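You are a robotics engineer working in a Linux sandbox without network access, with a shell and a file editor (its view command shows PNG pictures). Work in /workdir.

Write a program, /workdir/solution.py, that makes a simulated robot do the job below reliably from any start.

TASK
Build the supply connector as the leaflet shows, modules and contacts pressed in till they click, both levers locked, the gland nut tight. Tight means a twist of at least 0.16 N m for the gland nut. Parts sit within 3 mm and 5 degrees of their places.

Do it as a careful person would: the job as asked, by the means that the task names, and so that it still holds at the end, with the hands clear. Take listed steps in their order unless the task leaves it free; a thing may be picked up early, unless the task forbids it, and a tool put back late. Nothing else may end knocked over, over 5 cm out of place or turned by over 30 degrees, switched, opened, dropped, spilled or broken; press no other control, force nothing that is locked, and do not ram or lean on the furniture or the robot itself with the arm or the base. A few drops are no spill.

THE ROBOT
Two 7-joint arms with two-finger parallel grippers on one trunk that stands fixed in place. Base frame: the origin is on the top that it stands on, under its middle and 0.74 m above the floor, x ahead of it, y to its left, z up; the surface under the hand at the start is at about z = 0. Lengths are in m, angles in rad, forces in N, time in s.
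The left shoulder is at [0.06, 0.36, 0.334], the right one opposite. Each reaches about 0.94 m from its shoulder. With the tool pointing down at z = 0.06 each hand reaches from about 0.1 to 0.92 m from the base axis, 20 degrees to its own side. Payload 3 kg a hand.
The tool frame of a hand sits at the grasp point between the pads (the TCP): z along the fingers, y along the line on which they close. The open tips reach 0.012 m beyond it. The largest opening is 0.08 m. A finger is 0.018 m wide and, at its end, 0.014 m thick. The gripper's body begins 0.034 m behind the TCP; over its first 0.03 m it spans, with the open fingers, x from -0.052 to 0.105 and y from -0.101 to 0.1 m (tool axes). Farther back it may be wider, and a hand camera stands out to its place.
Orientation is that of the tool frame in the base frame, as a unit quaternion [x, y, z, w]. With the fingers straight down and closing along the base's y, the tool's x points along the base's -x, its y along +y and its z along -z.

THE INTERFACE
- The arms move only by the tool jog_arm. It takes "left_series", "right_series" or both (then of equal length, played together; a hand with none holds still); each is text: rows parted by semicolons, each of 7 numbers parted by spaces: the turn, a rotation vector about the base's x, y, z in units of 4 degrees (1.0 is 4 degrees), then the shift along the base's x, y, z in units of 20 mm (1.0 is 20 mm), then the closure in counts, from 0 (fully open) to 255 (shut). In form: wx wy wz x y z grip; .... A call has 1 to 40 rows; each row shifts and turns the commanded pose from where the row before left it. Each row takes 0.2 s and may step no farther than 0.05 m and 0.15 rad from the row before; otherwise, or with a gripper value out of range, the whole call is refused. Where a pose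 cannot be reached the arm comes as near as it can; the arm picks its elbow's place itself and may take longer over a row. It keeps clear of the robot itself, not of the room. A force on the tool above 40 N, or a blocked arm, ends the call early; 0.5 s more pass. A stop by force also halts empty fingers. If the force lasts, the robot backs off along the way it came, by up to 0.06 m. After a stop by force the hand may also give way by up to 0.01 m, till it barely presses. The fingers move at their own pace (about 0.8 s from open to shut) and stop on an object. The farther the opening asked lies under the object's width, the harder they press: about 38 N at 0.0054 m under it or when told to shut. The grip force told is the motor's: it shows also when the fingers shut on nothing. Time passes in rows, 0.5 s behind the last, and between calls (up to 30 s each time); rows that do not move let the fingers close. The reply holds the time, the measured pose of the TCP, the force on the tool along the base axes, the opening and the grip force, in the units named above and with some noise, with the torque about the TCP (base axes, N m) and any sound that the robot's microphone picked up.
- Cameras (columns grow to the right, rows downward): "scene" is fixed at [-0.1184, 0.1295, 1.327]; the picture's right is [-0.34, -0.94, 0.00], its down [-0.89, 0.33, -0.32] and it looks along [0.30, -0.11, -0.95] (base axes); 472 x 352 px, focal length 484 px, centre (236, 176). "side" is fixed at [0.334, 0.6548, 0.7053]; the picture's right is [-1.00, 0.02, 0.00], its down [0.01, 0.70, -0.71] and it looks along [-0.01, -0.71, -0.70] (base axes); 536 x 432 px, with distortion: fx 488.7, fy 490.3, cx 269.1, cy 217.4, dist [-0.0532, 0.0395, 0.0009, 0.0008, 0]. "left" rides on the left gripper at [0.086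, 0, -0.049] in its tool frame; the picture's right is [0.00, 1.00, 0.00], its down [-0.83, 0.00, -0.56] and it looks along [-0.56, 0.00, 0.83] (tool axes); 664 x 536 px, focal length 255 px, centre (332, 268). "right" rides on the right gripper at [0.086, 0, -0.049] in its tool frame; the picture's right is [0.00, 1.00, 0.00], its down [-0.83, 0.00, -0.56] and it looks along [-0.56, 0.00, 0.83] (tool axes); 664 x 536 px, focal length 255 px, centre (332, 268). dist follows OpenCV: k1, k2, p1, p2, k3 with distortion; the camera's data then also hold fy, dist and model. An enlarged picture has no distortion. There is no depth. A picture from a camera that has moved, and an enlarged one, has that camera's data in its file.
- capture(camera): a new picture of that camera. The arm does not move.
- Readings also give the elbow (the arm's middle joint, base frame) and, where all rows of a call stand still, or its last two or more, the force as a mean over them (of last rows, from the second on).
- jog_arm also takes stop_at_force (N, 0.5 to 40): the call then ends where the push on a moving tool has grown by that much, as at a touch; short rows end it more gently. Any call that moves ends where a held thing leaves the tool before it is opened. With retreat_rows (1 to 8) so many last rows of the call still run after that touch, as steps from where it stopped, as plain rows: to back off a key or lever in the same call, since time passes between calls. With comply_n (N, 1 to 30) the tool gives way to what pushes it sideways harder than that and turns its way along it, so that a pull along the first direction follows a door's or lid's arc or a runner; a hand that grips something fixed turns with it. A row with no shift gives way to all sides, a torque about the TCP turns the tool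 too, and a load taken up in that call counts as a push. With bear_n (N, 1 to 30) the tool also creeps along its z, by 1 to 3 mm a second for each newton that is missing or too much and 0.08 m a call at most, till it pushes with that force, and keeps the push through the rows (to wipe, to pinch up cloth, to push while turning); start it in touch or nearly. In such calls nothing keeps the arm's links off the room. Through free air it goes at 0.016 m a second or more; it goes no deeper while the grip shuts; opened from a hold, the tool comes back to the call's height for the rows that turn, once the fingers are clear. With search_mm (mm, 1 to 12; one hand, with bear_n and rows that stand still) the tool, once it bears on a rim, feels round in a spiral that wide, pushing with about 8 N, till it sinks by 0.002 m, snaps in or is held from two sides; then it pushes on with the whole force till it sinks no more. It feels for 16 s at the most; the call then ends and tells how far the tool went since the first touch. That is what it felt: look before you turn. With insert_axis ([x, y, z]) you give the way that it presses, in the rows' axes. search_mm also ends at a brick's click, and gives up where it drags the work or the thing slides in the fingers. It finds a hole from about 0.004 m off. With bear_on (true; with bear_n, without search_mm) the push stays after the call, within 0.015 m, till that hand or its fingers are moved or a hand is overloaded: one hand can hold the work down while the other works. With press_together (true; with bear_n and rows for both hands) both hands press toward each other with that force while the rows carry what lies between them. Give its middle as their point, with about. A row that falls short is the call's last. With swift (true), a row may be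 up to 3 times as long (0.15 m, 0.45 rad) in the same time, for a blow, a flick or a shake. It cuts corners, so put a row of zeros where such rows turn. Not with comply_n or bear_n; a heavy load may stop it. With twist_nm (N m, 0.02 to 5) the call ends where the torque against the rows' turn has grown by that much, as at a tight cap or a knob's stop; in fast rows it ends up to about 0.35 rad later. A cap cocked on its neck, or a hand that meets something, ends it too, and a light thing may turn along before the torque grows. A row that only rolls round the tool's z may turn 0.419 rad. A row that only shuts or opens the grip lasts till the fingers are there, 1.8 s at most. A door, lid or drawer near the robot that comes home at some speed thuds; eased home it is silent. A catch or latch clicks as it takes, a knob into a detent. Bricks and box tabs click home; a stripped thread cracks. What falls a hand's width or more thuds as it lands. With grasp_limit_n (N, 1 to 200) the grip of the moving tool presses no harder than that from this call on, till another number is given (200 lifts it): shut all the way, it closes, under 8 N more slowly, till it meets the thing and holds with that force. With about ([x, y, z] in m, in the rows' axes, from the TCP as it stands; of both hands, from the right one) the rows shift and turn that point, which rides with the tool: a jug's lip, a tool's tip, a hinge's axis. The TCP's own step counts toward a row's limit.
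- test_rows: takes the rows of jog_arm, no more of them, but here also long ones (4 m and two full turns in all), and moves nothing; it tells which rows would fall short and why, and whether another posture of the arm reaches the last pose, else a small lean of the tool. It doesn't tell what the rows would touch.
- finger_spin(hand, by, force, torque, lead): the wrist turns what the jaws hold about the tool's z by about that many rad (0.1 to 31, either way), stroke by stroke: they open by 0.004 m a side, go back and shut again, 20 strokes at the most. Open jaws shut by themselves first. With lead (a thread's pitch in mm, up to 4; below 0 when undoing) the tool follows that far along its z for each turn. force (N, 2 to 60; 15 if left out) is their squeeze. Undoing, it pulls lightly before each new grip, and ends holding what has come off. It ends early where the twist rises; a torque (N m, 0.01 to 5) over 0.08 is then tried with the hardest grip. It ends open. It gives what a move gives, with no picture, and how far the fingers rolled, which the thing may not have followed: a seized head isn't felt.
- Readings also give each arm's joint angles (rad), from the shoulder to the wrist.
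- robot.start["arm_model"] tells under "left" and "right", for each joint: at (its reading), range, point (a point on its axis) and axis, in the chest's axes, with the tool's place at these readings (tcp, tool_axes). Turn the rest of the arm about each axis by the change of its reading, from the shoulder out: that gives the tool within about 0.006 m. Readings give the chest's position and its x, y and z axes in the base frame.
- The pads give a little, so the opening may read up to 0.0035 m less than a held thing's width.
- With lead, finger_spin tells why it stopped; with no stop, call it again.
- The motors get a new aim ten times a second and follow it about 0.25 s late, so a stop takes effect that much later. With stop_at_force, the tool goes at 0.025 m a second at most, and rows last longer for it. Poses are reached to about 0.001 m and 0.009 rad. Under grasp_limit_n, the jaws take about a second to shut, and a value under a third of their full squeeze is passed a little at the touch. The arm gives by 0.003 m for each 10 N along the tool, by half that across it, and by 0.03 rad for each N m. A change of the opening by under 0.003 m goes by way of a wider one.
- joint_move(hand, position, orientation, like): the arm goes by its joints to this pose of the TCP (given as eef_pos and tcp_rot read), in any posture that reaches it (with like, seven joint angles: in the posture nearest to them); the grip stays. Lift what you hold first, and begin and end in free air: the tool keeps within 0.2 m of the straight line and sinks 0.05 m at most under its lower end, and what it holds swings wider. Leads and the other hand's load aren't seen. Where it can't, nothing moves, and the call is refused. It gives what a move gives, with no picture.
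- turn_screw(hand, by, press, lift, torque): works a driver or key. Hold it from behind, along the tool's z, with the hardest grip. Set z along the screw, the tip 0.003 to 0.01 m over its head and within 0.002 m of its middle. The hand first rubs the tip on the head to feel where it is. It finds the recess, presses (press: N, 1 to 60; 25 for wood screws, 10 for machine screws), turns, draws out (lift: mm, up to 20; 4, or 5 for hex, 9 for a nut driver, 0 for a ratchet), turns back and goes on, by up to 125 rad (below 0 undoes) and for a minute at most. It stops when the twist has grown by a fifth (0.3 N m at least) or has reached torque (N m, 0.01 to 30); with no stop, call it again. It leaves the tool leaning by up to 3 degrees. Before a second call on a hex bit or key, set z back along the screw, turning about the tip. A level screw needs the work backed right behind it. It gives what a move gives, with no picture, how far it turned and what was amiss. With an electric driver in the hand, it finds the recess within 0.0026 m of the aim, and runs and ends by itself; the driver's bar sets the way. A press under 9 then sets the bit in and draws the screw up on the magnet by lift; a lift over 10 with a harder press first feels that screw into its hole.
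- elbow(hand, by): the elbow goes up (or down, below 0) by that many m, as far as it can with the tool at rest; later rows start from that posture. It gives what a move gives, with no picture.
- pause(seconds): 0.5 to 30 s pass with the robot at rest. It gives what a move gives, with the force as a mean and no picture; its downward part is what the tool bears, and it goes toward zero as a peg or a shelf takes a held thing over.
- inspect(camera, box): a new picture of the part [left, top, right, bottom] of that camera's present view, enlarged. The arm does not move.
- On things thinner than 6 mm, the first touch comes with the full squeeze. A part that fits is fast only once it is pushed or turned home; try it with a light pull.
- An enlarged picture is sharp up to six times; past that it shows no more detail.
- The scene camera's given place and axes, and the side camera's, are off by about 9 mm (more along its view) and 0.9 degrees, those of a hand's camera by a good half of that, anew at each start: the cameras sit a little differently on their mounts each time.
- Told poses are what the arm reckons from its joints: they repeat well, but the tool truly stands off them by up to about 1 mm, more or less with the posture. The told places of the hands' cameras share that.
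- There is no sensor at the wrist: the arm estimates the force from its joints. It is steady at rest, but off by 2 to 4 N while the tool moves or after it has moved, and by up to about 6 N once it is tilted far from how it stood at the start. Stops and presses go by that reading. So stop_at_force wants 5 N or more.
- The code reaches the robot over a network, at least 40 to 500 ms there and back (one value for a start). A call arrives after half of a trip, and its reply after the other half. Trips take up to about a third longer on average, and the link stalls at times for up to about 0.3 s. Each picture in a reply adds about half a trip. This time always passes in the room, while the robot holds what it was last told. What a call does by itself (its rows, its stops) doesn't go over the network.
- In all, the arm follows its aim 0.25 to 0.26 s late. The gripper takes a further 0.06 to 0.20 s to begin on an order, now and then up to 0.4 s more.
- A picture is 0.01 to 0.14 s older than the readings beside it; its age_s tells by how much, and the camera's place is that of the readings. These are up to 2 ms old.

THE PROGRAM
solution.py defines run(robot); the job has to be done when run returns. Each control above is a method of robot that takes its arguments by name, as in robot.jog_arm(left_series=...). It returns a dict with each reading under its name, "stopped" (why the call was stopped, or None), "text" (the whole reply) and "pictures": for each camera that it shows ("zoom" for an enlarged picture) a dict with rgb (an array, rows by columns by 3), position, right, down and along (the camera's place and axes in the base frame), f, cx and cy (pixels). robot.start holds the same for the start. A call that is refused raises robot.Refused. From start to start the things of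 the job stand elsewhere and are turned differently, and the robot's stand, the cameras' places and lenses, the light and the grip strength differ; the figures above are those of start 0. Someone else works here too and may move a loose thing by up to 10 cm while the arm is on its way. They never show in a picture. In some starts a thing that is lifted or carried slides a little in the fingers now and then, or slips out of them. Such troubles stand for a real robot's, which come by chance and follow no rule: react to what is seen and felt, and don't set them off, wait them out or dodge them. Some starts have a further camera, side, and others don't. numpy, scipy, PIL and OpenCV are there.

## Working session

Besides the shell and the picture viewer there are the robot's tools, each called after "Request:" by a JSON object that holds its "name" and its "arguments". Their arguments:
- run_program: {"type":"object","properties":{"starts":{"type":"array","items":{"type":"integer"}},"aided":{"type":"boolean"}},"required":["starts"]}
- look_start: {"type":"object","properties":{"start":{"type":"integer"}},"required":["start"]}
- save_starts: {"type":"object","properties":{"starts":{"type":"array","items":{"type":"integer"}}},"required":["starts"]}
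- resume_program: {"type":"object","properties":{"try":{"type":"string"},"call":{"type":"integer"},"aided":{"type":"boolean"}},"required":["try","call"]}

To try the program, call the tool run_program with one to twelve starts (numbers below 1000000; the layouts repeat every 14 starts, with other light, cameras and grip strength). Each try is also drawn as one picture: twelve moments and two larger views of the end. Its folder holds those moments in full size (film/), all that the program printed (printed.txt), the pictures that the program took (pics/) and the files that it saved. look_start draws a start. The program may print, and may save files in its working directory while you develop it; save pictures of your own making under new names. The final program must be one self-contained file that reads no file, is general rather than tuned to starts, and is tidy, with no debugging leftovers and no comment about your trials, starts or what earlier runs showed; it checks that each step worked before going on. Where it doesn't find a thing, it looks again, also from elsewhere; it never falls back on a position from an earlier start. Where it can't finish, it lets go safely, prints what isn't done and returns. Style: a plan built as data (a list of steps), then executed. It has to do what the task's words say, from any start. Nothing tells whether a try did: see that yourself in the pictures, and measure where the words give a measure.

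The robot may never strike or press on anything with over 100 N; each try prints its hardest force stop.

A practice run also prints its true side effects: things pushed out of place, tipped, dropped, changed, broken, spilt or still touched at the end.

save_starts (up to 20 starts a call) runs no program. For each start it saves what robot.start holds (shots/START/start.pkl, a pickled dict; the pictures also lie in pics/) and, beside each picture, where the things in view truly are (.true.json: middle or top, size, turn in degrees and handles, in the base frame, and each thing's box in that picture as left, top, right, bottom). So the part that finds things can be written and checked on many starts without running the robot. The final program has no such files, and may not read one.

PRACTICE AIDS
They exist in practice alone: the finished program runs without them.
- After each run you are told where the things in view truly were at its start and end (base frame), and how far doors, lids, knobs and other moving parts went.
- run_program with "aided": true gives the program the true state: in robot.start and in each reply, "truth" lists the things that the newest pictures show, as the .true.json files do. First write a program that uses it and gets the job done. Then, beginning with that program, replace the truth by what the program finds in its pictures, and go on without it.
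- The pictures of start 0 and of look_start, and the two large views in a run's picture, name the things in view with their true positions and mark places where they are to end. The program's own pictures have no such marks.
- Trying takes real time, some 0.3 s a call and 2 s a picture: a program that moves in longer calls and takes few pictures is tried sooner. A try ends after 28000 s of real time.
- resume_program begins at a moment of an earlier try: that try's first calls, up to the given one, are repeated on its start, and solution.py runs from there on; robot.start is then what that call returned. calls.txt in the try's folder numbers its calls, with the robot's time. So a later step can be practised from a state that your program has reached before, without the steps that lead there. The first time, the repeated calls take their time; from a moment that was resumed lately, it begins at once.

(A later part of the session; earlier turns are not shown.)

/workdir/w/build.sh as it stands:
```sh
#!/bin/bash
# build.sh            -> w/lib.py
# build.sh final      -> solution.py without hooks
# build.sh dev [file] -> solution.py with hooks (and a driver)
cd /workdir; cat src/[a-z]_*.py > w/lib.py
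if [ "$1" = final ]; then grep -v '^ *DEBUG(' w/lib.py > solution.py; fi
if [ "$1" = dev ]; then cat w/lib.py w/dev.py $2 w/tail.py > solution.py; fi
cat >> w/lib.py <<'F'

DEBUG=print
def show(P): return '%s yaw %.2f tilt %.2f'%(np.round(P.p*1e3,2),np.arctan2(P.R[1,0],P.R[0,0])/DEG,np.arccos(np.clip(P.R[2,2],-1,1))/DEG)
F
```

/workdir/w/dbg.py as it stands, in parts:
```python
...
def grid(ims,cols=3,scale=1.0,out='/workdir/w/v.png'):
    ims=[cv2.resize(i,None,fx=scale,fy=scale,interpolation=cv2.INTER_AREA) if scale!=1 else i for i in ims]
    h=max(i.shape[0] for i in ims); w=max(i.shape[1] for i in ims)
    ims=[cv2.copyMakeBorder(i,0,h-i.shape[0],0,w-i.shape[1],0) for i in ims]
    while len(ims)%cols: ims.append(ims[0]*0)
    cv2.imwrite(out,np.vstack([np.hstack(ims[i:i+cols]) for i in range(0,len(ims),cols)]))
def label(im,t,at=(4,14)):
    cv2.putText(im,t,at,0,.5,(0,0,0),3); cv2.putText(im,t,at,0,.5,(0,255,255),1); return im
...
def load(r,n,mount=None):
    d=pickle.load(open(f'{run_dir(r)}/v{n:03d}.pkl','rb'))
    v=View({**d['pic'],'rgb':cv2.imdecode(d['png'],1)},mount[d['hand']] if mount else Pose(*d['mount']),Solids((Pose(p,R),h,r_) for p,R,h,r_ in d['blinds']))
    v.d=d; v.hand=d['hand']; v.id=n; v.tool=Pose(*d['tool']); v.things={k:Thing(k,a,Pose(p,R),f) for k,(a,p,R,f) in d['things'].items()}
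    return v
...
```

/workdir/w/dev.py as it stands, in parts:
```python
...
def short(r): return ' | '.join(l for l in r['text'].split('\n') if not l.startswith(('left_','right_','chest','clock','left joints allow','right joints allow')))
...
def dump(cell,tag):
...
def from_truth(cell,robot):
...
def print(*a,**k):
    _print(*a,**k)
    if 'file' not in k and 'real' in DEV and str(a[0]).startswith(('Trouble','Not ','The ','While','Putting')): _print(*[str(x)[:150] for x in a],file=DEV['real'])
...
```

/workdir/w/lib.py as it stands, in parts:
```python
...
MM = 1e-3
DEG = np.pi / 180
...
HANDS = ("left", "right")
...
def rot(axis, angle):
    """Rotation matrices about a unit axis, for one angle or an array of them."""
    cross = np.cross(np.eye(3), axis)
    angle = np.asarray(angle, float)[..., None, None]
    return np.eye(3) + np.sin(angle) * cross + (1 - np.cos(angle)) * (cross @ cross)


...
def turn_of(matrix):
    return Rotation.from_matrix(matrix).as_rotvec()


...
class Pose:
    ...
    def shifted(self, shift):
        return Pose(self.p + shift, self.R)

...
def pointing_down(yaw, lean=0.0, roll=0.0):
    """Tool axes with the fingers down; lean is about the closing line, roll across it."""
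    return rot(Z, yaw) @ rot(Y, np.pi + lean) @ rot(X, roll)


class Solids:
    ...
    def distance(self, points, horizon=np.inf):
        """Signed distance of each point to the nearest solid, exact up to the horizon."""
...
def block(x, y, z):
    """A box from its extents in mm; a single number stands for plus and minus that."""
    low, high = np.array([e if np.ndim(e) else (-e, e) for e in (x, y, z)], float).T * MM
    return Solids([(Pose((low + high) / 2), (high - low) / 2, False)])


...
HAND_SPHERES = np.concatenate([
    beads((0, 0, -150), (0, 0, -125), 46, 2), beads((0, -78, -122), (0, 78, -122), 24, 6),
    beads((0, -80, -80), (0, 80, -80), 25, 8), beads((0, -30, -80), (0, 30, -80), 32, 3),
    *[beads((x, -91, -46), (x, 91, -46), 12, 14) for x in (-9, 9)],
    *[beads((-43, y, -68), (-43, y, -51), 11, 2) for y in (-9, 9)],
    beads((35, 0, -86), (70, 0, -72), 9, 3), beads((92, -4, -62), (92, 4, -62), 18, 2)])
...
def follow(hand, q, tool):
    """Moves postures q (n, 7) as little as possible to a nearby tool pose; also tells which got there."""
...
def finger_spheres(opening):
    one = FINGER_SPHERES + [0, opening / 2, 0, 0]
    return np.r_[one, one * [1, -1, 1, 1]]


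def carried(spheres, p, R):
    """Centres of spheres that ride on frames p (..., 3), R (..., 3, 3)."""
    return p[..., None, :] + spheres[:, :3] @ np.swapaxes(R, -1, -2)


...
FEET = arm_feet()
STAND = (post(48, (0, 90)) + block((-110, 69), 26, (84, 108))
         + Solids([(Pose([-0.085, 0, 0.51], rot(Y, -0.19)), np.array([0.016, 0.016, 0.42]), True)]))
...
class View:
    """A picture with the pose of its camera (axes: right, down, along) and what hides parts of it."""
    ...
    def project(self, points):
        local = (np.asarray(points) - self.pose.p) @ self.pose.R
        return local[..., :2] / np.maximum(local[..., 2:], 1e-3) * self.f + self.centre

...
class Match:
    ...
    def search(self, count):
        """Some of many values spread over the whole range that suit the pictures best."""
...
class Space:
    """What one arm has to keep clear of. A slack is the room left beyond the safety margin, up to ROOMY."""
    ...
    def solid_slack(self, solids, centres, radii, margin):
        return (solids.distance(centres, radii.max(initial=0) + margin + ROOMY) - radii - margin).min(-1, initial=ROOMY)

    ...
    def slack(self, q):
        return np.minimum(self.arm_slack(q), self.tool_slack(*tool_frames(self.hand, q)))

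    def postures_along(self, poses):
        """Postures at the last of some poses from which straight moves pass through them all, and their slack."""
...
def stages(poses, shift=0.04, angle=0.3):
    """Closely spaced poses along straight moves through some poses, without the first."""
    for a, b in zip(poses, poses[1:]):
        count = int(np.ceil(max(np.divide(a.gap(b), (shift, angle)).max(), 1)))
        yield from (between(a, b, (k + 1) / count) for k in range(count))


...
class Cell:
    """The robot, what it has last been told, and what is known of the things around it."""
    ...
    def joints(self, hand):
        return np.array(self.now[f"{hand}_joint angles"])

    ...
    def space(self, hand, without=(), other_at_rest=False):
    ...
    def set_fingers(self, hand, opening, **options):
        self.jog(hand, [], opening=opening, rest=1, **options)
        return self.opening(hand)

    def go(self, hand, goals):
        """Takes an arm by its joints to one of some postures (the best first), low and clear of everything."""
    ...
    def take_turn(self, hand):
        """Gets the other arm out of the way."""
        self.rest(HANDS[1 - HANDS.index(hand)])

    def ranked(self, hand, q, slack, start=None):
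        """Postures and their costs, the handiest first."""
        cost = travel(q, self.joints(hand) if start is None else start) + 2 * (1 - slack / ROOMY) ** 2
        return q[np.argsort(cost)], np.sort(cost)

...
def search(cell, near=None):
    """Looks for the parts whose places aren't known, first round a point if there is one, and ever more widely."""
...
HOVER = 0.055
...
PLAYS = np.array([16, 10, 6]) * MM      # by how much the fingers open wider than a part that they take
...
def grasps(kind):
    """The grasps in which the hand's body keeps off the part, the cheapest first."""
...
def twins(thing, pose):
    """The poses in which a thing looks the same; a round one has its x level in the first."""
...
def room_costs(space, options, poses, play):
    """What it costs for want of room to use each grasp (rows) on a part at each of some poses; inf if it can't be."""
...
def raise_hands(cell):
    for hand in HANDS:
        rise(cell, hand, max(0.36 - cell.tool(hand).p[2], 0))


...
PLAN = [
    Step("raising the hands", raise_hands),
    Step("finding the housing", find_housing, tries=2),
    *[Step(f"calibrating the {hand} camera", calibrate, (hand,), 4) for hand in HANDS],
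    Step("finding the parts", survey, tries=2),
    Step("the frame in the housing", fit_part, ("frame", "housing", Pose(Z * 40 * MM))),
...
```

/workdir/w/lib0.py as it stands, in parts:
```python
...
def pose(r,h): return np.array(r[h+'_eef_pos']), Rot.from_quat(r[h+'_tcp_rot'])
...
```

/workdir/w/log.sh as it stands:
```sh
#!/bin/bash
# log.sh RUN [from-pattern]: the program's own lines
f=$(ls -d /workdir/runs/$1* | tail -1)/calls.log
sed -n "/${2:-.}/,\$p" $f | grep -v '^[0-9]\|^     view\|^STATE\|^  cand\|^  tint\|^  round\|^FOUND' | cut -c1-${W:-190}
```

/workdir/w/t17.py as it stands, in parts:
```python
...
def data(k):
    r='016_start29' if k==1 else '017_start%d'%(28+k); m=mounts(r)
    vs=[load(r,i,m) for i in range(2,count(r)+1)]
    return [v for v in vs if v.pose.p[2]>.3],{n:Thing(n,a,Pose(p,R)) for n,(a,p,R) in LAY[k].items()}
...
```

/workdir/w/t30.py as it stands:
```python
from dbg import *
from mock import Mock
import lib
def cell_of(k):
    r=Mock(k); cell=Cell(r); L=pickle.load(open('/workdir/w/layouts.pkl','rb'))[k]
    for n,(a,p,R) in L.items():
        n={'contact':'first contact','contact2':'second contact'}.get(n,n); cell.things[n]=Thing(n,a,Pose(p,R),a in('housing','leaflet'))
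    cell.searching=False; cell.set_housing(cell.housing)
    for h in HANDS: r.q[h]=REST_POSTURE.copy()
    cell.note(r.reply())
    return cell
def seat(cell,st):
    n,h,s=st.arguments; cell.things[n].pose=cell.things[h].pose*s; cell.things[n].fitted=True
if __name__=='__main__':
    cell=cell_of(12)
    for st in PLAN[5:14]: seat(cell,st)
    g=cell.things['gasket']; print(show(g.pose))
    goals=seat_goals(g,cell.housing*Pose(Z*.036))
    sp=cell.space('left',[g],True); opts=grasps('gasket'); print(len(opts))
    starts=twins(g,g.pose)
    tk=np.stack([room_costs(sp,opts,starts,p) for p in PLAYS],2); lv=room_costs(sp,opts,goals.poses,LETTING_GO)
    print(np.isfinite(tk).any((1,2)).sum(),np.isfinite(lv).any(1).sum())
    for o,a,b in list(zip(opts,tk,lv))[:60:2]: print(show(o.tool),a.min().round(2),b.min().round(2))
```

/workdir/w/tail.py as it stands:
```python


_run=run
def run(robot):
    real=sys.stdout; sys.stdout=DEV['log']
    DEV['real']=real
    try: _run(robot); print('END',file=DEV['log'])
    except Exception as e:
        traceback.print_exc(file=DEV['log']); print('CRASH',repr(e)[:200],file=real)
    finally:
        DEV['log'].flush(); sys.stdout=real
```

View /workdir/w/v.png

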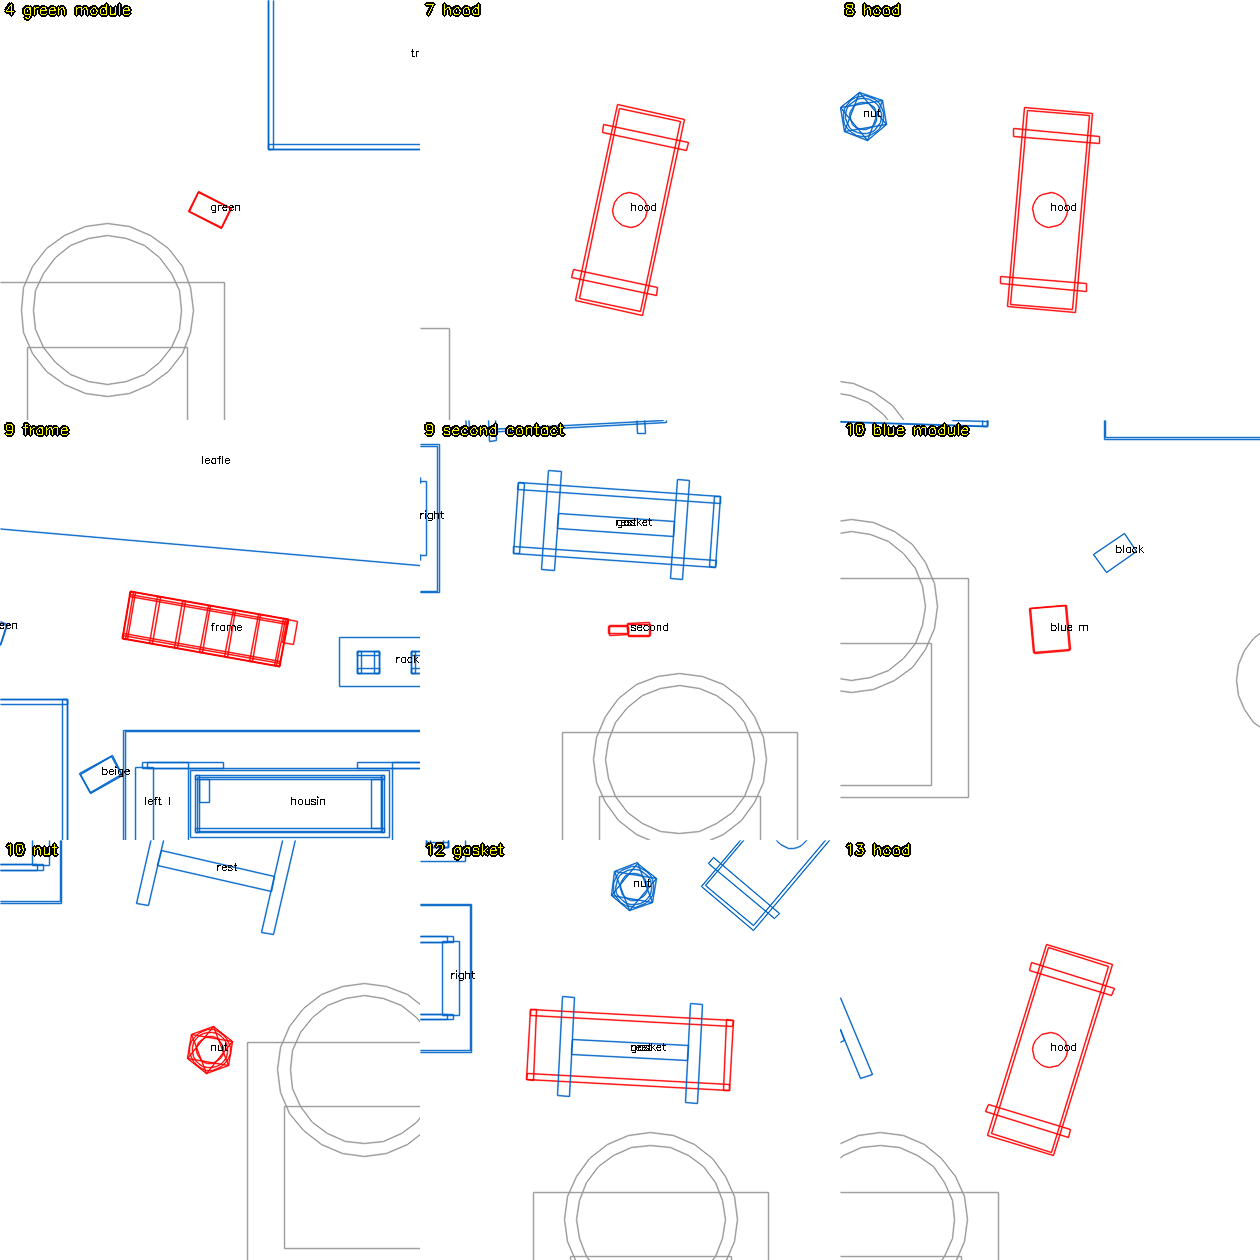

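```bash
cd /workdir && cat > w/t33.py <<'E'
from dbg import *
ims=[]
for k in (7,8,13,9):
    for c in ('scene','side'):
        f=glob.glob(f'/workdir/shots/{k}/pics/*{c}.png')
        if f: ims.append(label(cv2.resize(cv2.imread(f[0]),(536,410)),f'{k} {c}'))
grid(ims,3)
L=pickle.load(open('layouts.pkl','rb'))
for k in L: print(k,L[k]['housing'][1].round(3),L[k]['leaflet'][1].round(3),'hood',L[k]['hood'][1].round(3))
E
cd w; python t33.py
```

```text
0 [0.255 0.02  0.   ] [0.53  0.034 0.   ] hood [ 0.449 -0.334  0.   ]
1 [ 0.255 -0.18   0.   ] [ 0.511 -0.159  0.   ] hood [ 0.386 -0.585  0.   ]
2 [ 0.255 -0.08   0.   ] [ 0.514 -0.051  0.   ] hood [ 0.426 -0.464  0.   ]
3 [ 0.255 -0.18   0.   ] [ 0.498 -0.258  0.   ] hood [ 0.379 -0.441  0.   ]
4 [ 0.255 -0.18   0.   ] [ 0.503 -0.126  0.   ] hood [ 0.334 -0.439  0.   ]
5 [ 0.255 -0.18   0.   ] [ 0.498 -0.085  0.   ] hood [ 0.382 -0.453  0.   ]
6 [ 0.255 -0.18   0.   ] [ 0.508 -0.094  0.   ] hood [ 0.246 -0.683  0.   ]
7 [ 0.255 -0.08   0.   ] [0.505 0.029 0.   ] hood [ 0.178 -0.601  0.   ]
8 [ 0.255 -0.03   0.   ] [ 0.519 -0.103  0.   ] hood [ 0.268 -0.537  0.   ]
9 [ 0.255 -0.03   0.   ] [0.464 0.047 0.   ] hood [ 0.356 -0.267  0.   ]
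10 [0.255 0.02  0.   ] [0.505 0.004 0.   ] hood [ 0.481 -0.399  0.   ]
11 [ 0.255 -0.08   0.   ] [ 0.493 -0.059  0.   ] hood [ 0.409 -0.365  0.   ]
12 [ 0.255 -0.08   0.   ] [ 0.511 -0.094  0.   ] hood [ 0.374 -0.474  0.   ]
13 [ 0.255 -0.03   0.   ] [ 0.518 -0.103  0.   ] hood [ 0.197 -0.497  0.   ]
```

View /workdir/w/v.png

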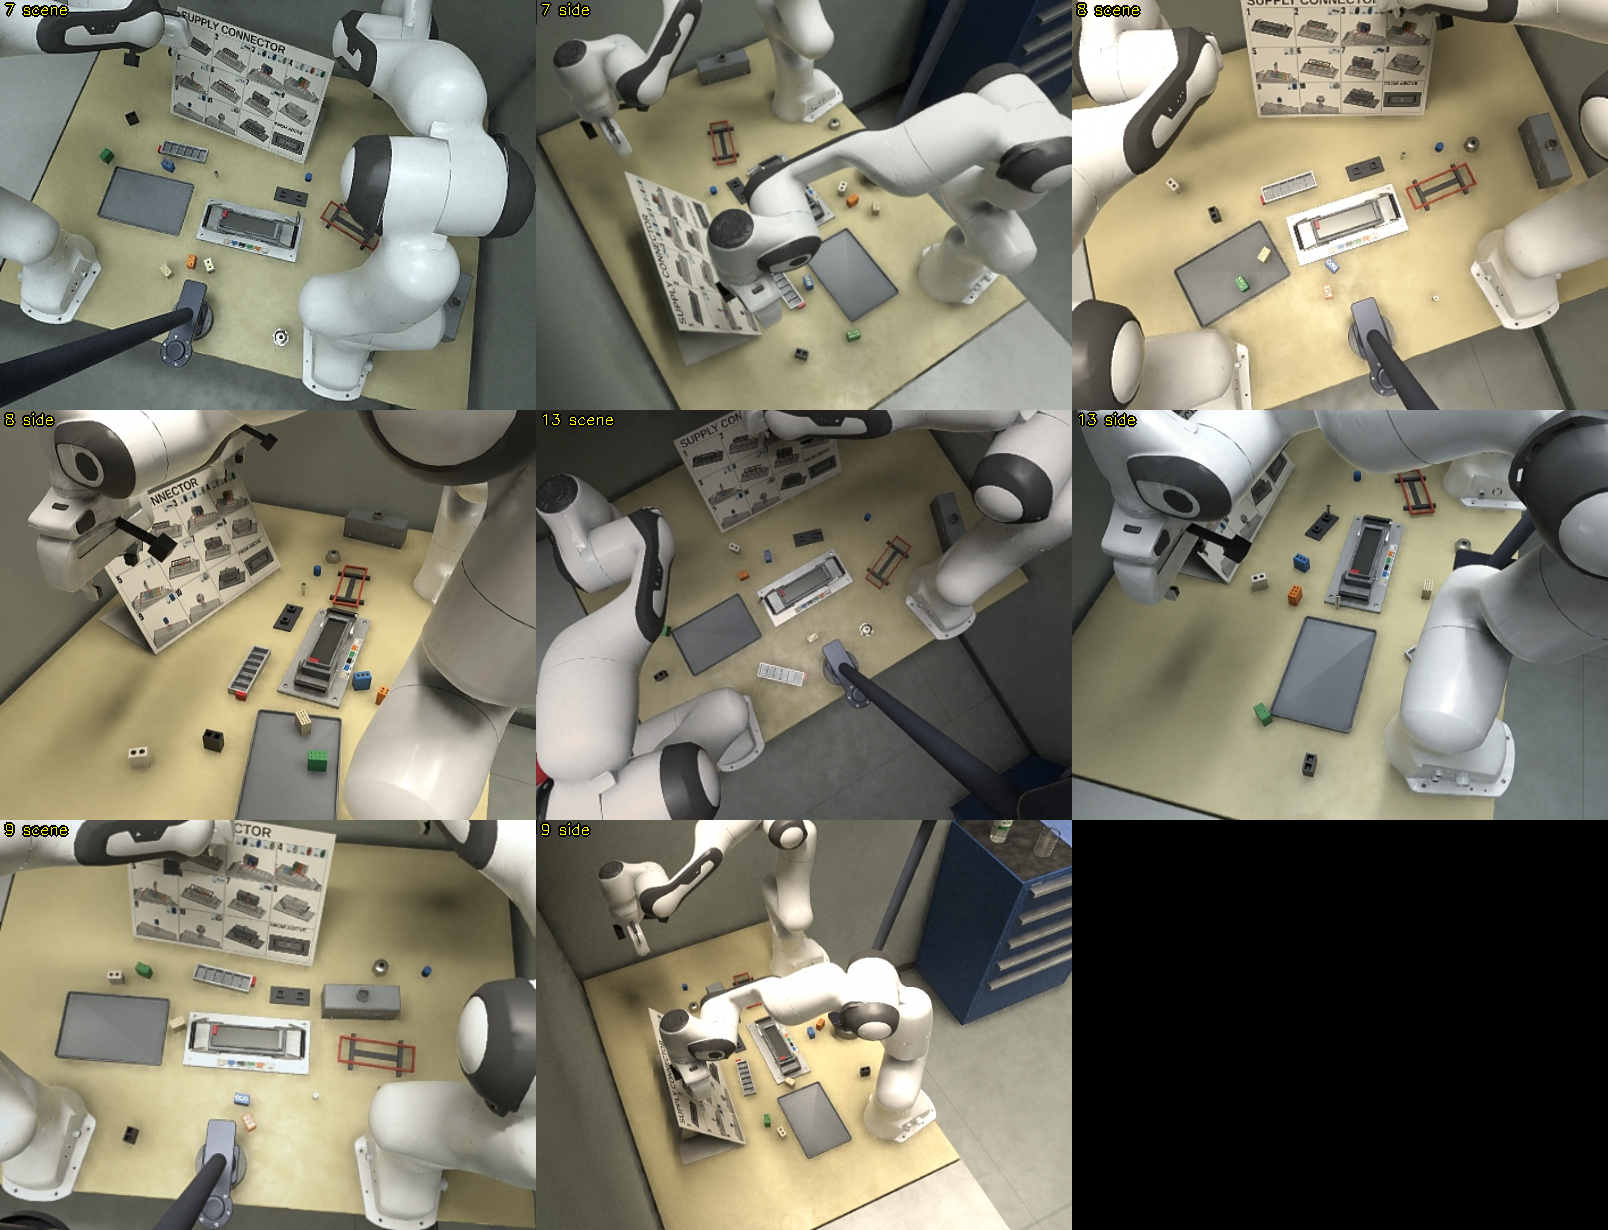

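```bash
cd /workdir && cat > w/t34.py <<'E'
from dbg import *
L=pickle.load(open('layouts.pkl','rb'))
ims=[]
for k,c in ((7,'scene'),(9,'side'),(13,'scene'),(7,'side'),(8,'right'),(13,'right')):
    pic=pickle.load(open(f'/workdir/shots/{k}/start.pkl','rb'))['pictures'][c]; v=View(pic); g=(255*(v.rgb[...,::-1]/255.)**.6).astype(np.uint8); hy=L[k]['housing'][1][1]
    g=cv2.resize(g,None,fx=1.3,fy=1.3)
    for dy,col in ((-.585,(0,0,255)),(-.685,(0,255,0)),(-.785,(255,0,0)),(-.885,(0,255,255))):
        P=np.c_[np.linspace(-1.5,1.0,60),np.full(60,hy+dy),np.full(60,-.74)]; P=P[(P-v.pose.p)@v.pose.R[:,2]>.1]
        for p in v.project(P)*1.3: cv2.circle(g,tuple(np.clip(p,-9,3000).astype(int)),1,col,-1)
    ims.append(label(g[:560,:700],f'{k} {c}'))
grid(ims,3,.8)
E
cd w; python t34.py
```

```text
(no output)
```

View /workdir/w/v.png

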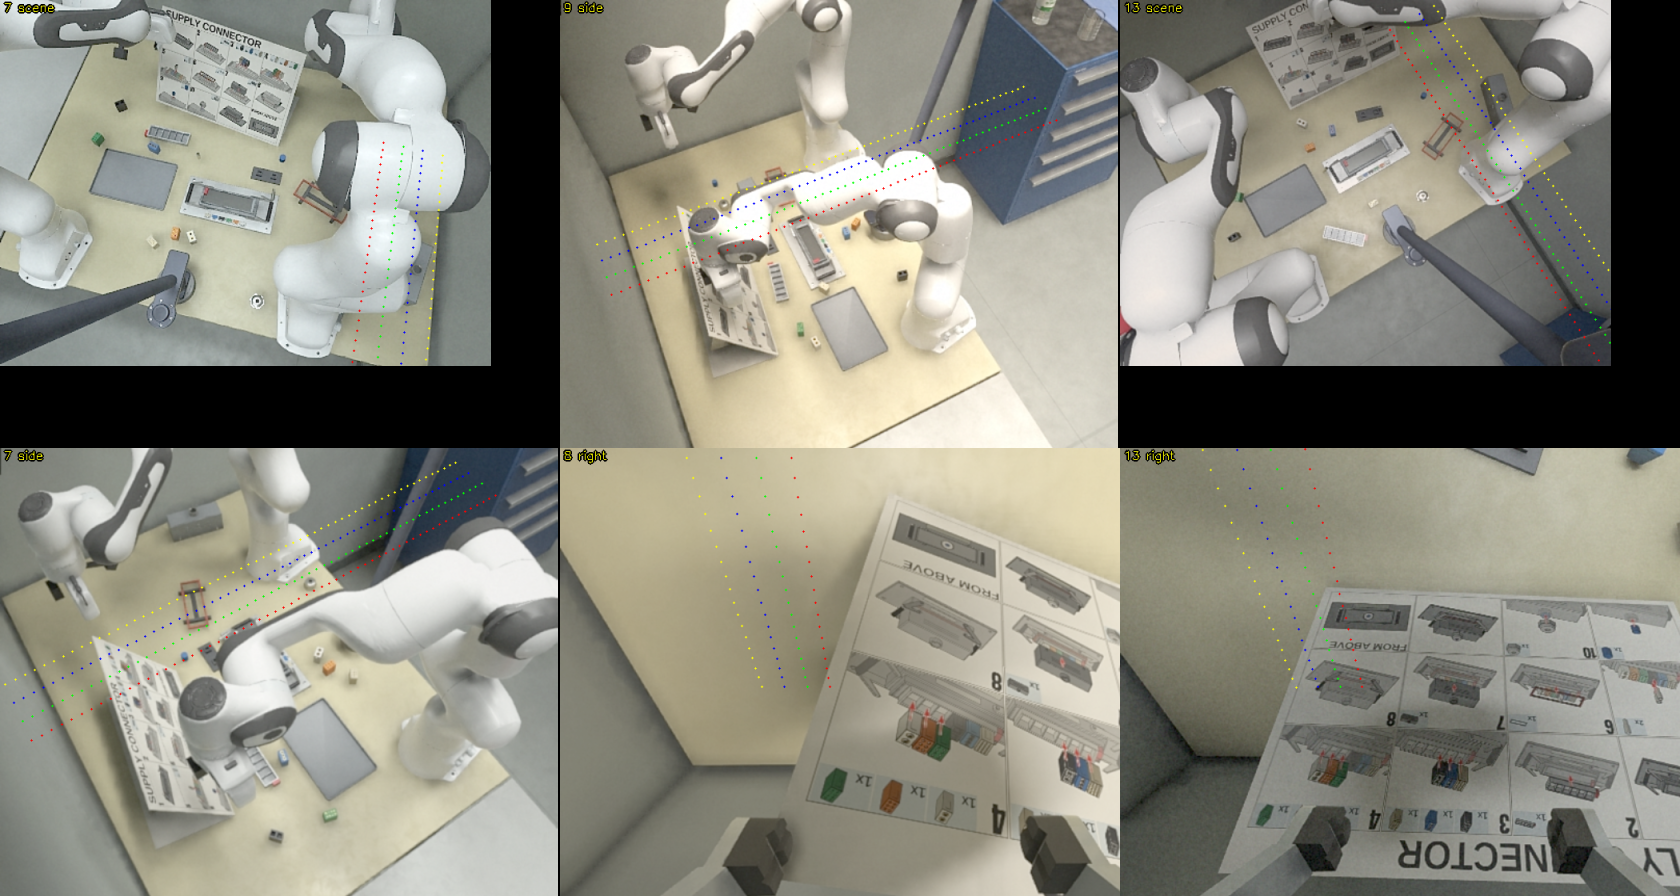

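```bash
cd /workdir && cat > w/t35.py <<'E'
from t30 import *
import sys
def upto(k,n):
    cell=cell_of(k)
    for st in PLAN[5:]:
        if st.action is fit_part:
            if st.arguments[0]==n: break
            seat(cell,st)
    return cell,st
def parts(sp,p,R,op):
    f=finger_spheres(op)
    return [int(1e3*sp.solid_slack(S,carried(s,p,R),s[:,3],m)) for S,s,m in ((sp.things,HAND_SPHERES,3*MM),(sp.things,f,.7*MM),(FEET,HAND_SPHERES,44*MM),(FEET+STAND,np.r_[HAND_SPHERES,f],8*MM))]
if __name__=='__main__':
  for k,n in ((4,'green module'),(9,'frame'),(9,'second contact'),(10,'blue module'),(10,'nut'),(12,'gasket')):
    cell,st=upto(k,n); th=cell.things[n]; opts=grasps(th.kind); starts=twins(th,th.pose); sp={h:cell.space(h,[th],True) for h in HANDS}
    tk=room_costs(sp['left'],opts,starts,PLAYS[-1]); ok=np.argwhere(np.isfinite(tk))
    print('==',k,n,len(opts),'tool ok',len(ok))
    if len(ok):
        res=[]
        for i,j in ok[np.random.default_rng(0).permutation(len(ok))[:60]]:
            T=starts[j]*opts[i].tool
            res.append((opts[i].cost,[len(sp[h].postures_along([T,T.shifted(Z*HOVER)])[0]) for h in HANDS],T,opts[i].width))
        print(' arm ok',sum(max(r[1])>0 for r in res),'of',len(res))
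        for c,m,T,w in sorted(res,key=lambda r:(max(r[1])==0,r[0]))[:5]: print('  ',round(c,1),m,'along',T.R[:,2].round(2),'cam',T.R[:,0].round(2),w)
    else:
        res=[]
        for o in opts:
            for s in starts:
                T=s*o.tool
                if T.R[2,2]<-.4 and abs(T.R[2,1])<.4: res.append((parts(sp['left'],T.p,T.R,o.width+.006),T,o.width))
        for a,T,w in sorted(res,key=lambda r:-min(r[0]))[:4]: print('  ',a,'along',T.R[:,2].round(2),'cam',T.R[:,0].round(2),w,(T.p*1e3).round())
E
cd w; python t35.py
```

```text
== 4 green module 1130 tool ok 0
   [0, 20, 2, 20] along [-0.78  0.38 -0.5 ] cam [-0.45  0.22  0.87] 0.03 [144. 276.  34.]
   [0, 20, 2, 20] along [-0.78  0.38 -0.5 ] cam [-0.45  0.22  0.87] 0.03 [144. 276.  34.]
   [-1, 15, -2, 15] along [-0.78  0.38 -0.5 ] cam [-0.45  0.22  0.87] 0.03 [139. 278.  29.]
   [-1, 15, -2, 15] along [-0.78  0.38 -0.5 ] cam [-0.45  0.22  0.87] 0.03 [139. 278.  29.]
== 9 frame 837 tool ok 0
   [0, 12, 30, 29] along [ 0.  0. -1.] cam [-0.17 -0.98  0.  ] 0.0386 [387. -16.  26.]
   [0, 12, 30, 29] along [ 0.  0. -1.] cam [0.17 0.98 0.  ] 0.0386 [387. -16.  26.]
   [0, 10, 30, 29] along [ 0.04  0.25 -0.97] cam [-0.17 -0.95 -0.26] 0.0386 [387. -17.  25.]
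   [0, 10, 30, 29] along [ 0.04  0.25 -0.97] cam [0.17 0.95 0.26] 0.0386 [387. -17.  25.]
== 9 second contact 1134 tool ok 0
   [-13, -3, -46, -10] along [-0.11 -0.87 -0.48] cam [ 0.23 -0.5   0.84] 0.011 [ 168. -323.   14.]
   [-13, -3, -46, -10] along [-0.11 -0.87 -0.48] cam [ 0.23 -0.5   0.84] 0.011 [ 168. -323.   14.]
   [-15, -5, -47, -11] along [-0.11 -0.87 -0.48] cam [ 0.23 -0.5   0.84] 0.011 [ 167. -323.   12.]
   [-15, -5, -47, -11] along [-0.11 -0.87 -0.48] cam [ 0.23 -0.5   0.84] 0.011 [ 167. -323.   12.]
== 10 blue module 1130 tool ok 0
   [-9, 2, -46, -10] along [ 0.86  0.08 -0.5 ] cam [0.5  0.04 0.87] 0.03 [ 29. 198.  16.]
   [-9, 2, -46, -10] along [ 0.86  0.08 -0.5 ] cam [0.5  0.04 0.87] 0.03 [ 29. 198.  16.]
   [-2, -3, -46, -10] along [ 0.76  0.07 -0.64] cam [0.64 0.06 0.77] 0.03 [ 24. 198.  11.]
   [-40, -3, -46, -10] along [ 0.76  0.07 -0.64] cam [-0.64 -0.06 -0.77] 0.03 [ 24. 198.  11.]
== 10 nut 540 tool ok 0
   [0, 0, -1, 5] along [-0.48 -0.6  -0.64] cam [-0.4  -0.5   0.77] 0.034 [  81. -229.   14.]
   [0, 0, -1, 5] along [-0.48 -0.6  -0.64] cam [-0.4  -0.5   0.77] 0.034 [  81. -229.   14.]
   [2, 1, -1, 5] along [-0.48 -0.6  -0.64] cam [-0.4  -0.5   0.77] 0.034 [  81. -229.   16.]
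   [2, 1, -1, 5] along [-0.48 -0.6  -0.64] cam [-0.4  -0.5   0.77] 0.034 [  81. -229.   16.]
== 12 gasket 1398 tool ok 4
 arm ok 4 of 4
   6.1 [0, 18] along [-0.64  0.03 -0.77] cam [-0.76  0.04  0.64] 0.005200000000000001
   6.1 [17, 26] along [-0.64  0.03 -0.77] cam [-0.76  0.04  0.64] 0.005200000000000001
   6.1 [0, 18] along [-0.64  0.03 -0.77] cam [-0.76  0.04  0.64] 0.005200000000000001
   6.1 [17, 26] along [-0.64  0.03 -0.77] cam [-0.76  0.04  0.64] 0.005200000000000001
```

```bash
cd /workdir && cat > w/e8.py <<'E'
def rows_to(path):
    return ';'.join(' '.join('%.5f'%n for n in (*turn_of(b.R@a.R.T)/(4*DEG),*(b.p-a.p)/.02))+' 0' for a,b in zip(path,path[1:]))
def run(robot):
    cell=Cell(robot); from_truth(cell,robot); raise_hands(cell); first=True
    for hand,foot,bear in (('right',-.36,0),('right',-.36,50),('right',-.36,90),('left',-.36,90),('left',-.36,50)):
        for yaw,lean in ((90,0),(180,0),(180,-40)):
            d=rot(Z,bear*DEG)@X; R=pointing_down((yaw+bear)*DEG,lean*DEG); f=np.array([.06,foot,0])
            if R[:,2]@d>.1: R=pointing_down((yaw+bear)*DEG,-lean*DEG)
            path=[Pose(f+d*.26+Z*.2,R),Pose(f+d*.26+Z*.03,R)]+[Pose(f+d*r+Z*.03,R) for r in np.arange(.255,.075,-.005)]
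            cell.take_turn(hand); sp=cell.space(hand); sp2=Space(hand,block(2000,2000,(-500,0)),sp.other_arm,.08)
            q,sl=sp2.postures_along([path[12],path[0]])
            if not len(q): print('no posture',hand,bear,yaw,lean); continue
            q,c=cell.ranked(hand,q,sl); q=q[sp.slack(q)>0]
            try: cell.go(hand,q)
            except Exception as e: print('go',e); continue
            r=robot.test_rows(**{hand+'_series':rows_to([cell.aims[hand]]+path[1:])})
            print('==',hand,bear,yaw,lean,R[:,0].round(1),R[:,2].round(1),short(r)[:500])
            print([int(1e3*(FEET.distance(p(HAND_SPHERES[:,:3]))-HAND_SPHERES[:,3]).min()) for p in path[1:]])
E
w/build.sh dev w/e8.py
```

```text
(no output)
```

Request:
{"name": "run_program", "arguments": {"starts": [0], "aided": true}}

```text
start 0: the program ran to its end; ended at 36 s after 17 calls; force stops 0; side effects: none; picture: runs/037_start0/film.png
truly, at the start (base frame, m): module frame middle [0.367, 0.086, 0.009], turned -79.0 degrees; red gasket middle [0.216, -0.255, 0.013], turned -95.0 degrees; connector hood middle [0.449, -0.334, 0.04], turned -97.0 degrees; blue gland plug middle [0.35, -0.139, 0.012], turned -155.0 degrees; beige signal module middle [0.371, 0.259, 0.018], turned 15.0 degrees; blue air module middle [0.131, -0.084, 0.018], turned -38.0 degrees; black power module middle [0.263, 0.19, 0.018], turned 6.0 degrees; green data module middle [0.234, 0.285, 0.022], turned 26.0 degrees; orange motor module middle [0.039, 0.22, 0.018], turned -63.0 degrees; white coax module middle [0.446, 0.172, 0.018], turned -126.0 degrees; power contact middle [0.323, -0.054, 0.017], turned 4.0 degrees; power contact middle [0.062, -0.139, 0.017], turned 33.0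 degrees; gland nut middle [0.349, -0.339, 0.013], turned -115.0 degrees; connector leaflet middle [0.624, 0.056, 0.133], turned -77.0 degrees; contact rack middle [0.37, -0.065, 0.009], turned -90.0 degrees
truly, at the end (base frame, m): module frame middle [0.367, 0.086, 0.009], turned -79.0 degrees; red gasket middle [0.216, -0.255, 0.013], turned -95.0 degrees; connector hood middle [0.449, -0.334, 0.04], turned -97.0 degrees; blue gland plug middle [0.35, -0.139, 0.012], turned -155.0 degrees; beige signal module middle [0.371, 0.259, 0.018], turned 15.0 degrees; blue air module middle [0.131, -0.084, 0.018], turned -38.0 degrees; black power module middle [0.263, 0.19, 0.018], turned 6.0 degrees; green data module middle [0.234, 0.285, 0.022], turned 26.0 degrees; orange motor module middle [0.039, 0.22, 0.018], turned -63.0 degrees; white coax module middle [0.446, 0.172, 0.018], turned -126.0 degrees; power contact middle [0.323, -0.054, 0.017], turned 4.0 degrees; power contact middle [0.062, -0.139, 0.017], turned 33.0 degrees; gland nut middle [0.349, -0.339, 0.013], turned -115.0 degrees; right locking lever middle [0.255, -0.083, 0.027], turned to 48.0 degrees (shut 0.0, open 48.0); gasket rest middle [0.216, -0.255, 0.005], turned -95.0 degrees; contact rack middle [0.37, -0.065, 0.009], turned -90.0 degrees
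truly, parts that move: right locking lever turns from 0 (shut) to 48 (open) degrees: 48 at the start, 48 to 48 on the way, 48 at the end
```

```bash
cd /workdir && W=520 w/log.sh 037
```

```text
layout 0
no posture right 0 90 0
no posture right 0 180 0
== right 0 180 -40 [ 0.8 -0.  -0.6] [-0.6  0.  -0.8] right hand would fall short: row 31, 32, 33, 34, 35, 36, 37 (row 31: the arm would meet the robot's body; short by 0.003 m and 0.0 rad; no clear posture reaches the last pose from here)
[182, 177, 172, 167, 162, 158, 153, 148, 143, 138, 133, 128, 124, 119, 114, 109, 105, 100, 95, 90, 86, 81, 77, 72, 68, 63, 59, 54, 49, 44, 39, 34, 29, 24, 19, 14, 9]
no posture right 50 90 0
no posture right 50 180 0
== right 50 180 -40 [ 0.5  0.6 -0.6] [-0.4 -0.5 -0.8] right hand would fall short: row 31, 32, 33, 34, 35, 36, 37 (row 31: the arm would meet the robot's body; short by 0.005 m and 0.0 rad; no clear posture reaches the last pose from here)
[181, 176, 172, 167, 162, 158, 153, 148, 143, 138, 133, 128, 124, 119, 114, 109, 105, 100, 95, 90, 86, 81, 77, 72, 68, 63, 59, 54, 49, 44, 39, 34, 29, 24, 19, 14, 9]
no posture right 90 90 0
no posture right 90 180 0
no posture right 90 180 -40
no posture left 90 90 0
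no posture left 90 180 0
no posture left 90 180 -40
== left 50 90 0 [ 0.8 -0.6 -0. ] [-0.  0. -1.] left hand would fall short: row 13, 14, 15, 16, 17, 18, 19, 20, 21, 22, 23, 24, 25, 26, 27, 28, 29, 30, 31, 32, 33, 34, 35, 36, 37 (row 13: the arm would meet the robot's body; short by 0.004 m and 0.0 rad; no clear posture reaches the last pose from here)
[88, 83, 78, 73, 68, 63, 59, 54, 49, 44, 39, 35, 30, 25, 21, 17, 13, 9, 4, 0, -5, -10, -15, -20, -25, -30, -35, -40, -45, -50, -55, -59, -59, -62, -62, -61, -62]
== left 50 180 0 [ 0.6  0.8 -0. ] [-0. -0. -1.] left hand would fall short: row 23, 24, 25, 26, 27, 28, 29, 30, 31, 32, 33, 34, 35, 36, 37 (row 23: the arm would meet the robot's body; short by 0.006 m and 0.0 rad; no clear posture reaches the last pose from here)
[136, 132, 127, 122, 117, 113, 108, 103, 98, 93, 88, 83, 78, 73, 69, 64, 59, 54, 50, 45, 40, 36, 31, 27, 23, 19, 16, 11, 6, 1, -3, -8, -13, -18, -23, -28, -32]
== left 50 180 -40 [ 0.5  0.6 -0.6] [-0.4 -0.5 -0.8] left hand would fall short: row 31, 32, 33, 34, 35, 36, 37 (row 31: the arm would meet the robot's body; short by 0.005 m and 0.0 rad; no clear posture reaches the last pose from here)
[181, 176, 172, 167, 162, 158, 153, 148, 143, 138, 133, 128, 124, 119, 114, 109, 105, 100, 95, 90, 86, 81, 77, 72, 68, 63, 59, 54, 49, 44, 39, 34, 29, 24, 19, 14, 9]
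END
```

```bash
cd /workdir && cat > w/e8.py <<'E'
import re
def rows_to(path,g):
    return ';'.join(' '.join('%.5f'%n for n in (*turn_of(b.R@a.R.T)/(4*DEG),*(b.p-a.p)/.02))+' %d'%g for a,b in zip(path,path[1:]))
def run(robot):
    cell=Cell(robot); from_truth(cell,robot); raise_hands(cell); rng=np.random.default_rng(1); data=[]
    for it in range(70):
        hand=HANDS[it%2]; site=it//2%5
        f=np.array([[.06,-.36,0],[.06,.36,0],[.06,-.36,0],[.06,.36,0],[0,0,0]][site]); sg=1 if f[1]<=0 else -1
        cell.take_turn(hand); sp=cell.space(hand); sp2=Space(hand,block(2000,2000,(-500,0)),sp.other_arm,.08)
        for _ in range(60):
            bear=rng.uniform(-20,100)*sg if site<4 else rng.uniform(-90,90); d=rot(Z,bear*DEG)@X; yaw=rng.uniform(0,360); lean=rng.choice([0,20,40,55])*rng.choice([-1,1])
            R=pointing_down(yaw*DEG,lean*DEG)
            if R[:,2]@d>.1: continue
            q,sl=sp2.postures_along([Pose(f+d*.21+Z*.03,R),Pose(f+d*.26+Z*.03,R),Pose(f+d*.26+Z*.17,R)])
            if len(q): q,c=cell.ranked(hand,q,sl); q=q[sp.slack(q)>0]
            if len(q): break
        else: continue
        op=rng.choice([0,.03,.05,.08])
        try: cell.set_fingers(hand,op); cell.go(hand,q)
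        except Exception as e: print('go',e); continue
        for j in range(7):
            d=rot(Z,(bear+rng.uniform(-25,25))*DEG)@X; R=pointing_down((yaw+rng.uniform(-25,25))*DEG,(lean+rng.uniform(-10,10))*DEG); z=rng.choice([.015,.025,.04,.08])
            path=[cell.aims[hand],Pose(f+d*.25+Z*z,R)]+[Pose(f+d*r+Z*z,R) for r in np.arange(.245,.06,-.005)]
            t=short(robot.test_rows(**{hand+'_series':rows_to(path,round(255*(1-op/.08)))}))
            m=re.search(r'\(row (\d+): ([^;]*); short by ([\d.]+) m and ([\d.]+) rad',t)
            qq=cell.joints(hand)[None]
            n=int(m.group(1)) if m else len(path)-1
            for P in stages(path[:n+1]): qq,_=follow(hand,qq,P)
            data.append(dict(hand=hand,site=site,op=op,text=t,m=m and m.groups(),p=path[n].p,R=R,d=d,q=qq[0],other=cell.joints(HANDS[1-it%2])))
        pickle.dump(data,open('rows.pkl','wb'))
E
w/build.sh dev w/e8.py
```

```text
(no output)
```

Request:
{"name": "run_program", "arguments": {"starts": [0], "aided": true}}

```text
start 0: the program ran to its end; ended at 1320 s after 934 calls; force stops 0; side effects: none; picture: runs/038_start0/film.png
truly, at the start (base frame, m): module frame middle [0.367, 0.086, 0.009], turned -79.0 degrees; red gasket middle [0.216, -0.255, 0.013], turned -95.0 degrees; connector hood middle [0.449, -0.334, 0.04], turned -97.0 degrees; blue gland plug middle [0.35, -0.139, 0.012], turned -155.0 degrees; beige signal module middle [0.371, 0.259, 0.018], turned 15.0 degrees; blue air module middle [0.131, -0.084, 0.018], turned -38.0 degrees; black power module middle [0.263, 0.19, 0.018], turned 6.0 degrees; green data module middle [0.234, 0.285, 0.022], turned 26.0 degrees; orange motor module middle [0.039, 0.22, 0.018], turned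 -63.0 degrees; white coax module middle [0.446, 0.172, 0.018], turned -126.0 degrees; power contact middle [0.323, -0.054, 0.017], turned 4.0 degrees; power contact middle [0.062, -0.139, 0.017], turned 33.0 degrees; gland nut middle [0.349, -0.339, 0.013], turned -115.0 degrees; connector leaflet middle [0.624, 0.056, 0.133], turned -77.0 degrees; contact rack middle [0.37, -0.065, 0.009], turned -90.0 degrees
truly, at the end (base frame, m): module frame middle [0.367, 0.086, 0.009], turned -79.0 degrees; red gasket middle [0.216, -0.255, 0.013], turned -95.0 degrees; connector hood middle [0.449, -0.334, 0.04], turned -97.0 degrees; blue gland plug middle [0.35, -0.139, 0.012], turned -155.0 degrees; beige signal module middle [0.371, 0.259, 0.018], turned 15.0 degrees; blue air module middle [0.131, -0.084, 0.018], turned -38.0 degrees; black power module middle [0.263, 0.19, 0.018], turned 6.0 degrees; green data module middle [0.234, 0.285, 0.022], turned 26.0 degrees; orange motor module middle [0.039, 0.22, 0.018], turned -63.0 degrees; white coax module middle [0.446, 0.172, 0.018], turned -126.0 degrees; power contact middle [0.323, -0.054, 0.017], turned 4.0 degrees; power contact middle [0.062, -0.139, 0.017], turned 33.0 degrees; gland nut middle [0.349, -0.339, 0.013], turned -115.0 degrees; left locking lever middle [0.255, 0.123, 0.027], turned to 48.0 degrees (shut 0.0, open 48.0); right locking lever middle [0.255, -0.083, 0.027], turned to 48.0 degrees (shut 0.0, open 48.0); contact rack middle [0.37, -0.065, 0.009], turned -90.0 degrees
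truly, parts that move: left locking lever turns from 0 (shut) to 48 (open) degrees: 48 at the start, 48 to 48 on the way, 48 at the end; right locking lever turns from 0 (shut) to 48 (open) degrees: 48 at the start, 48 to 48 on the way, 48 at the end
```

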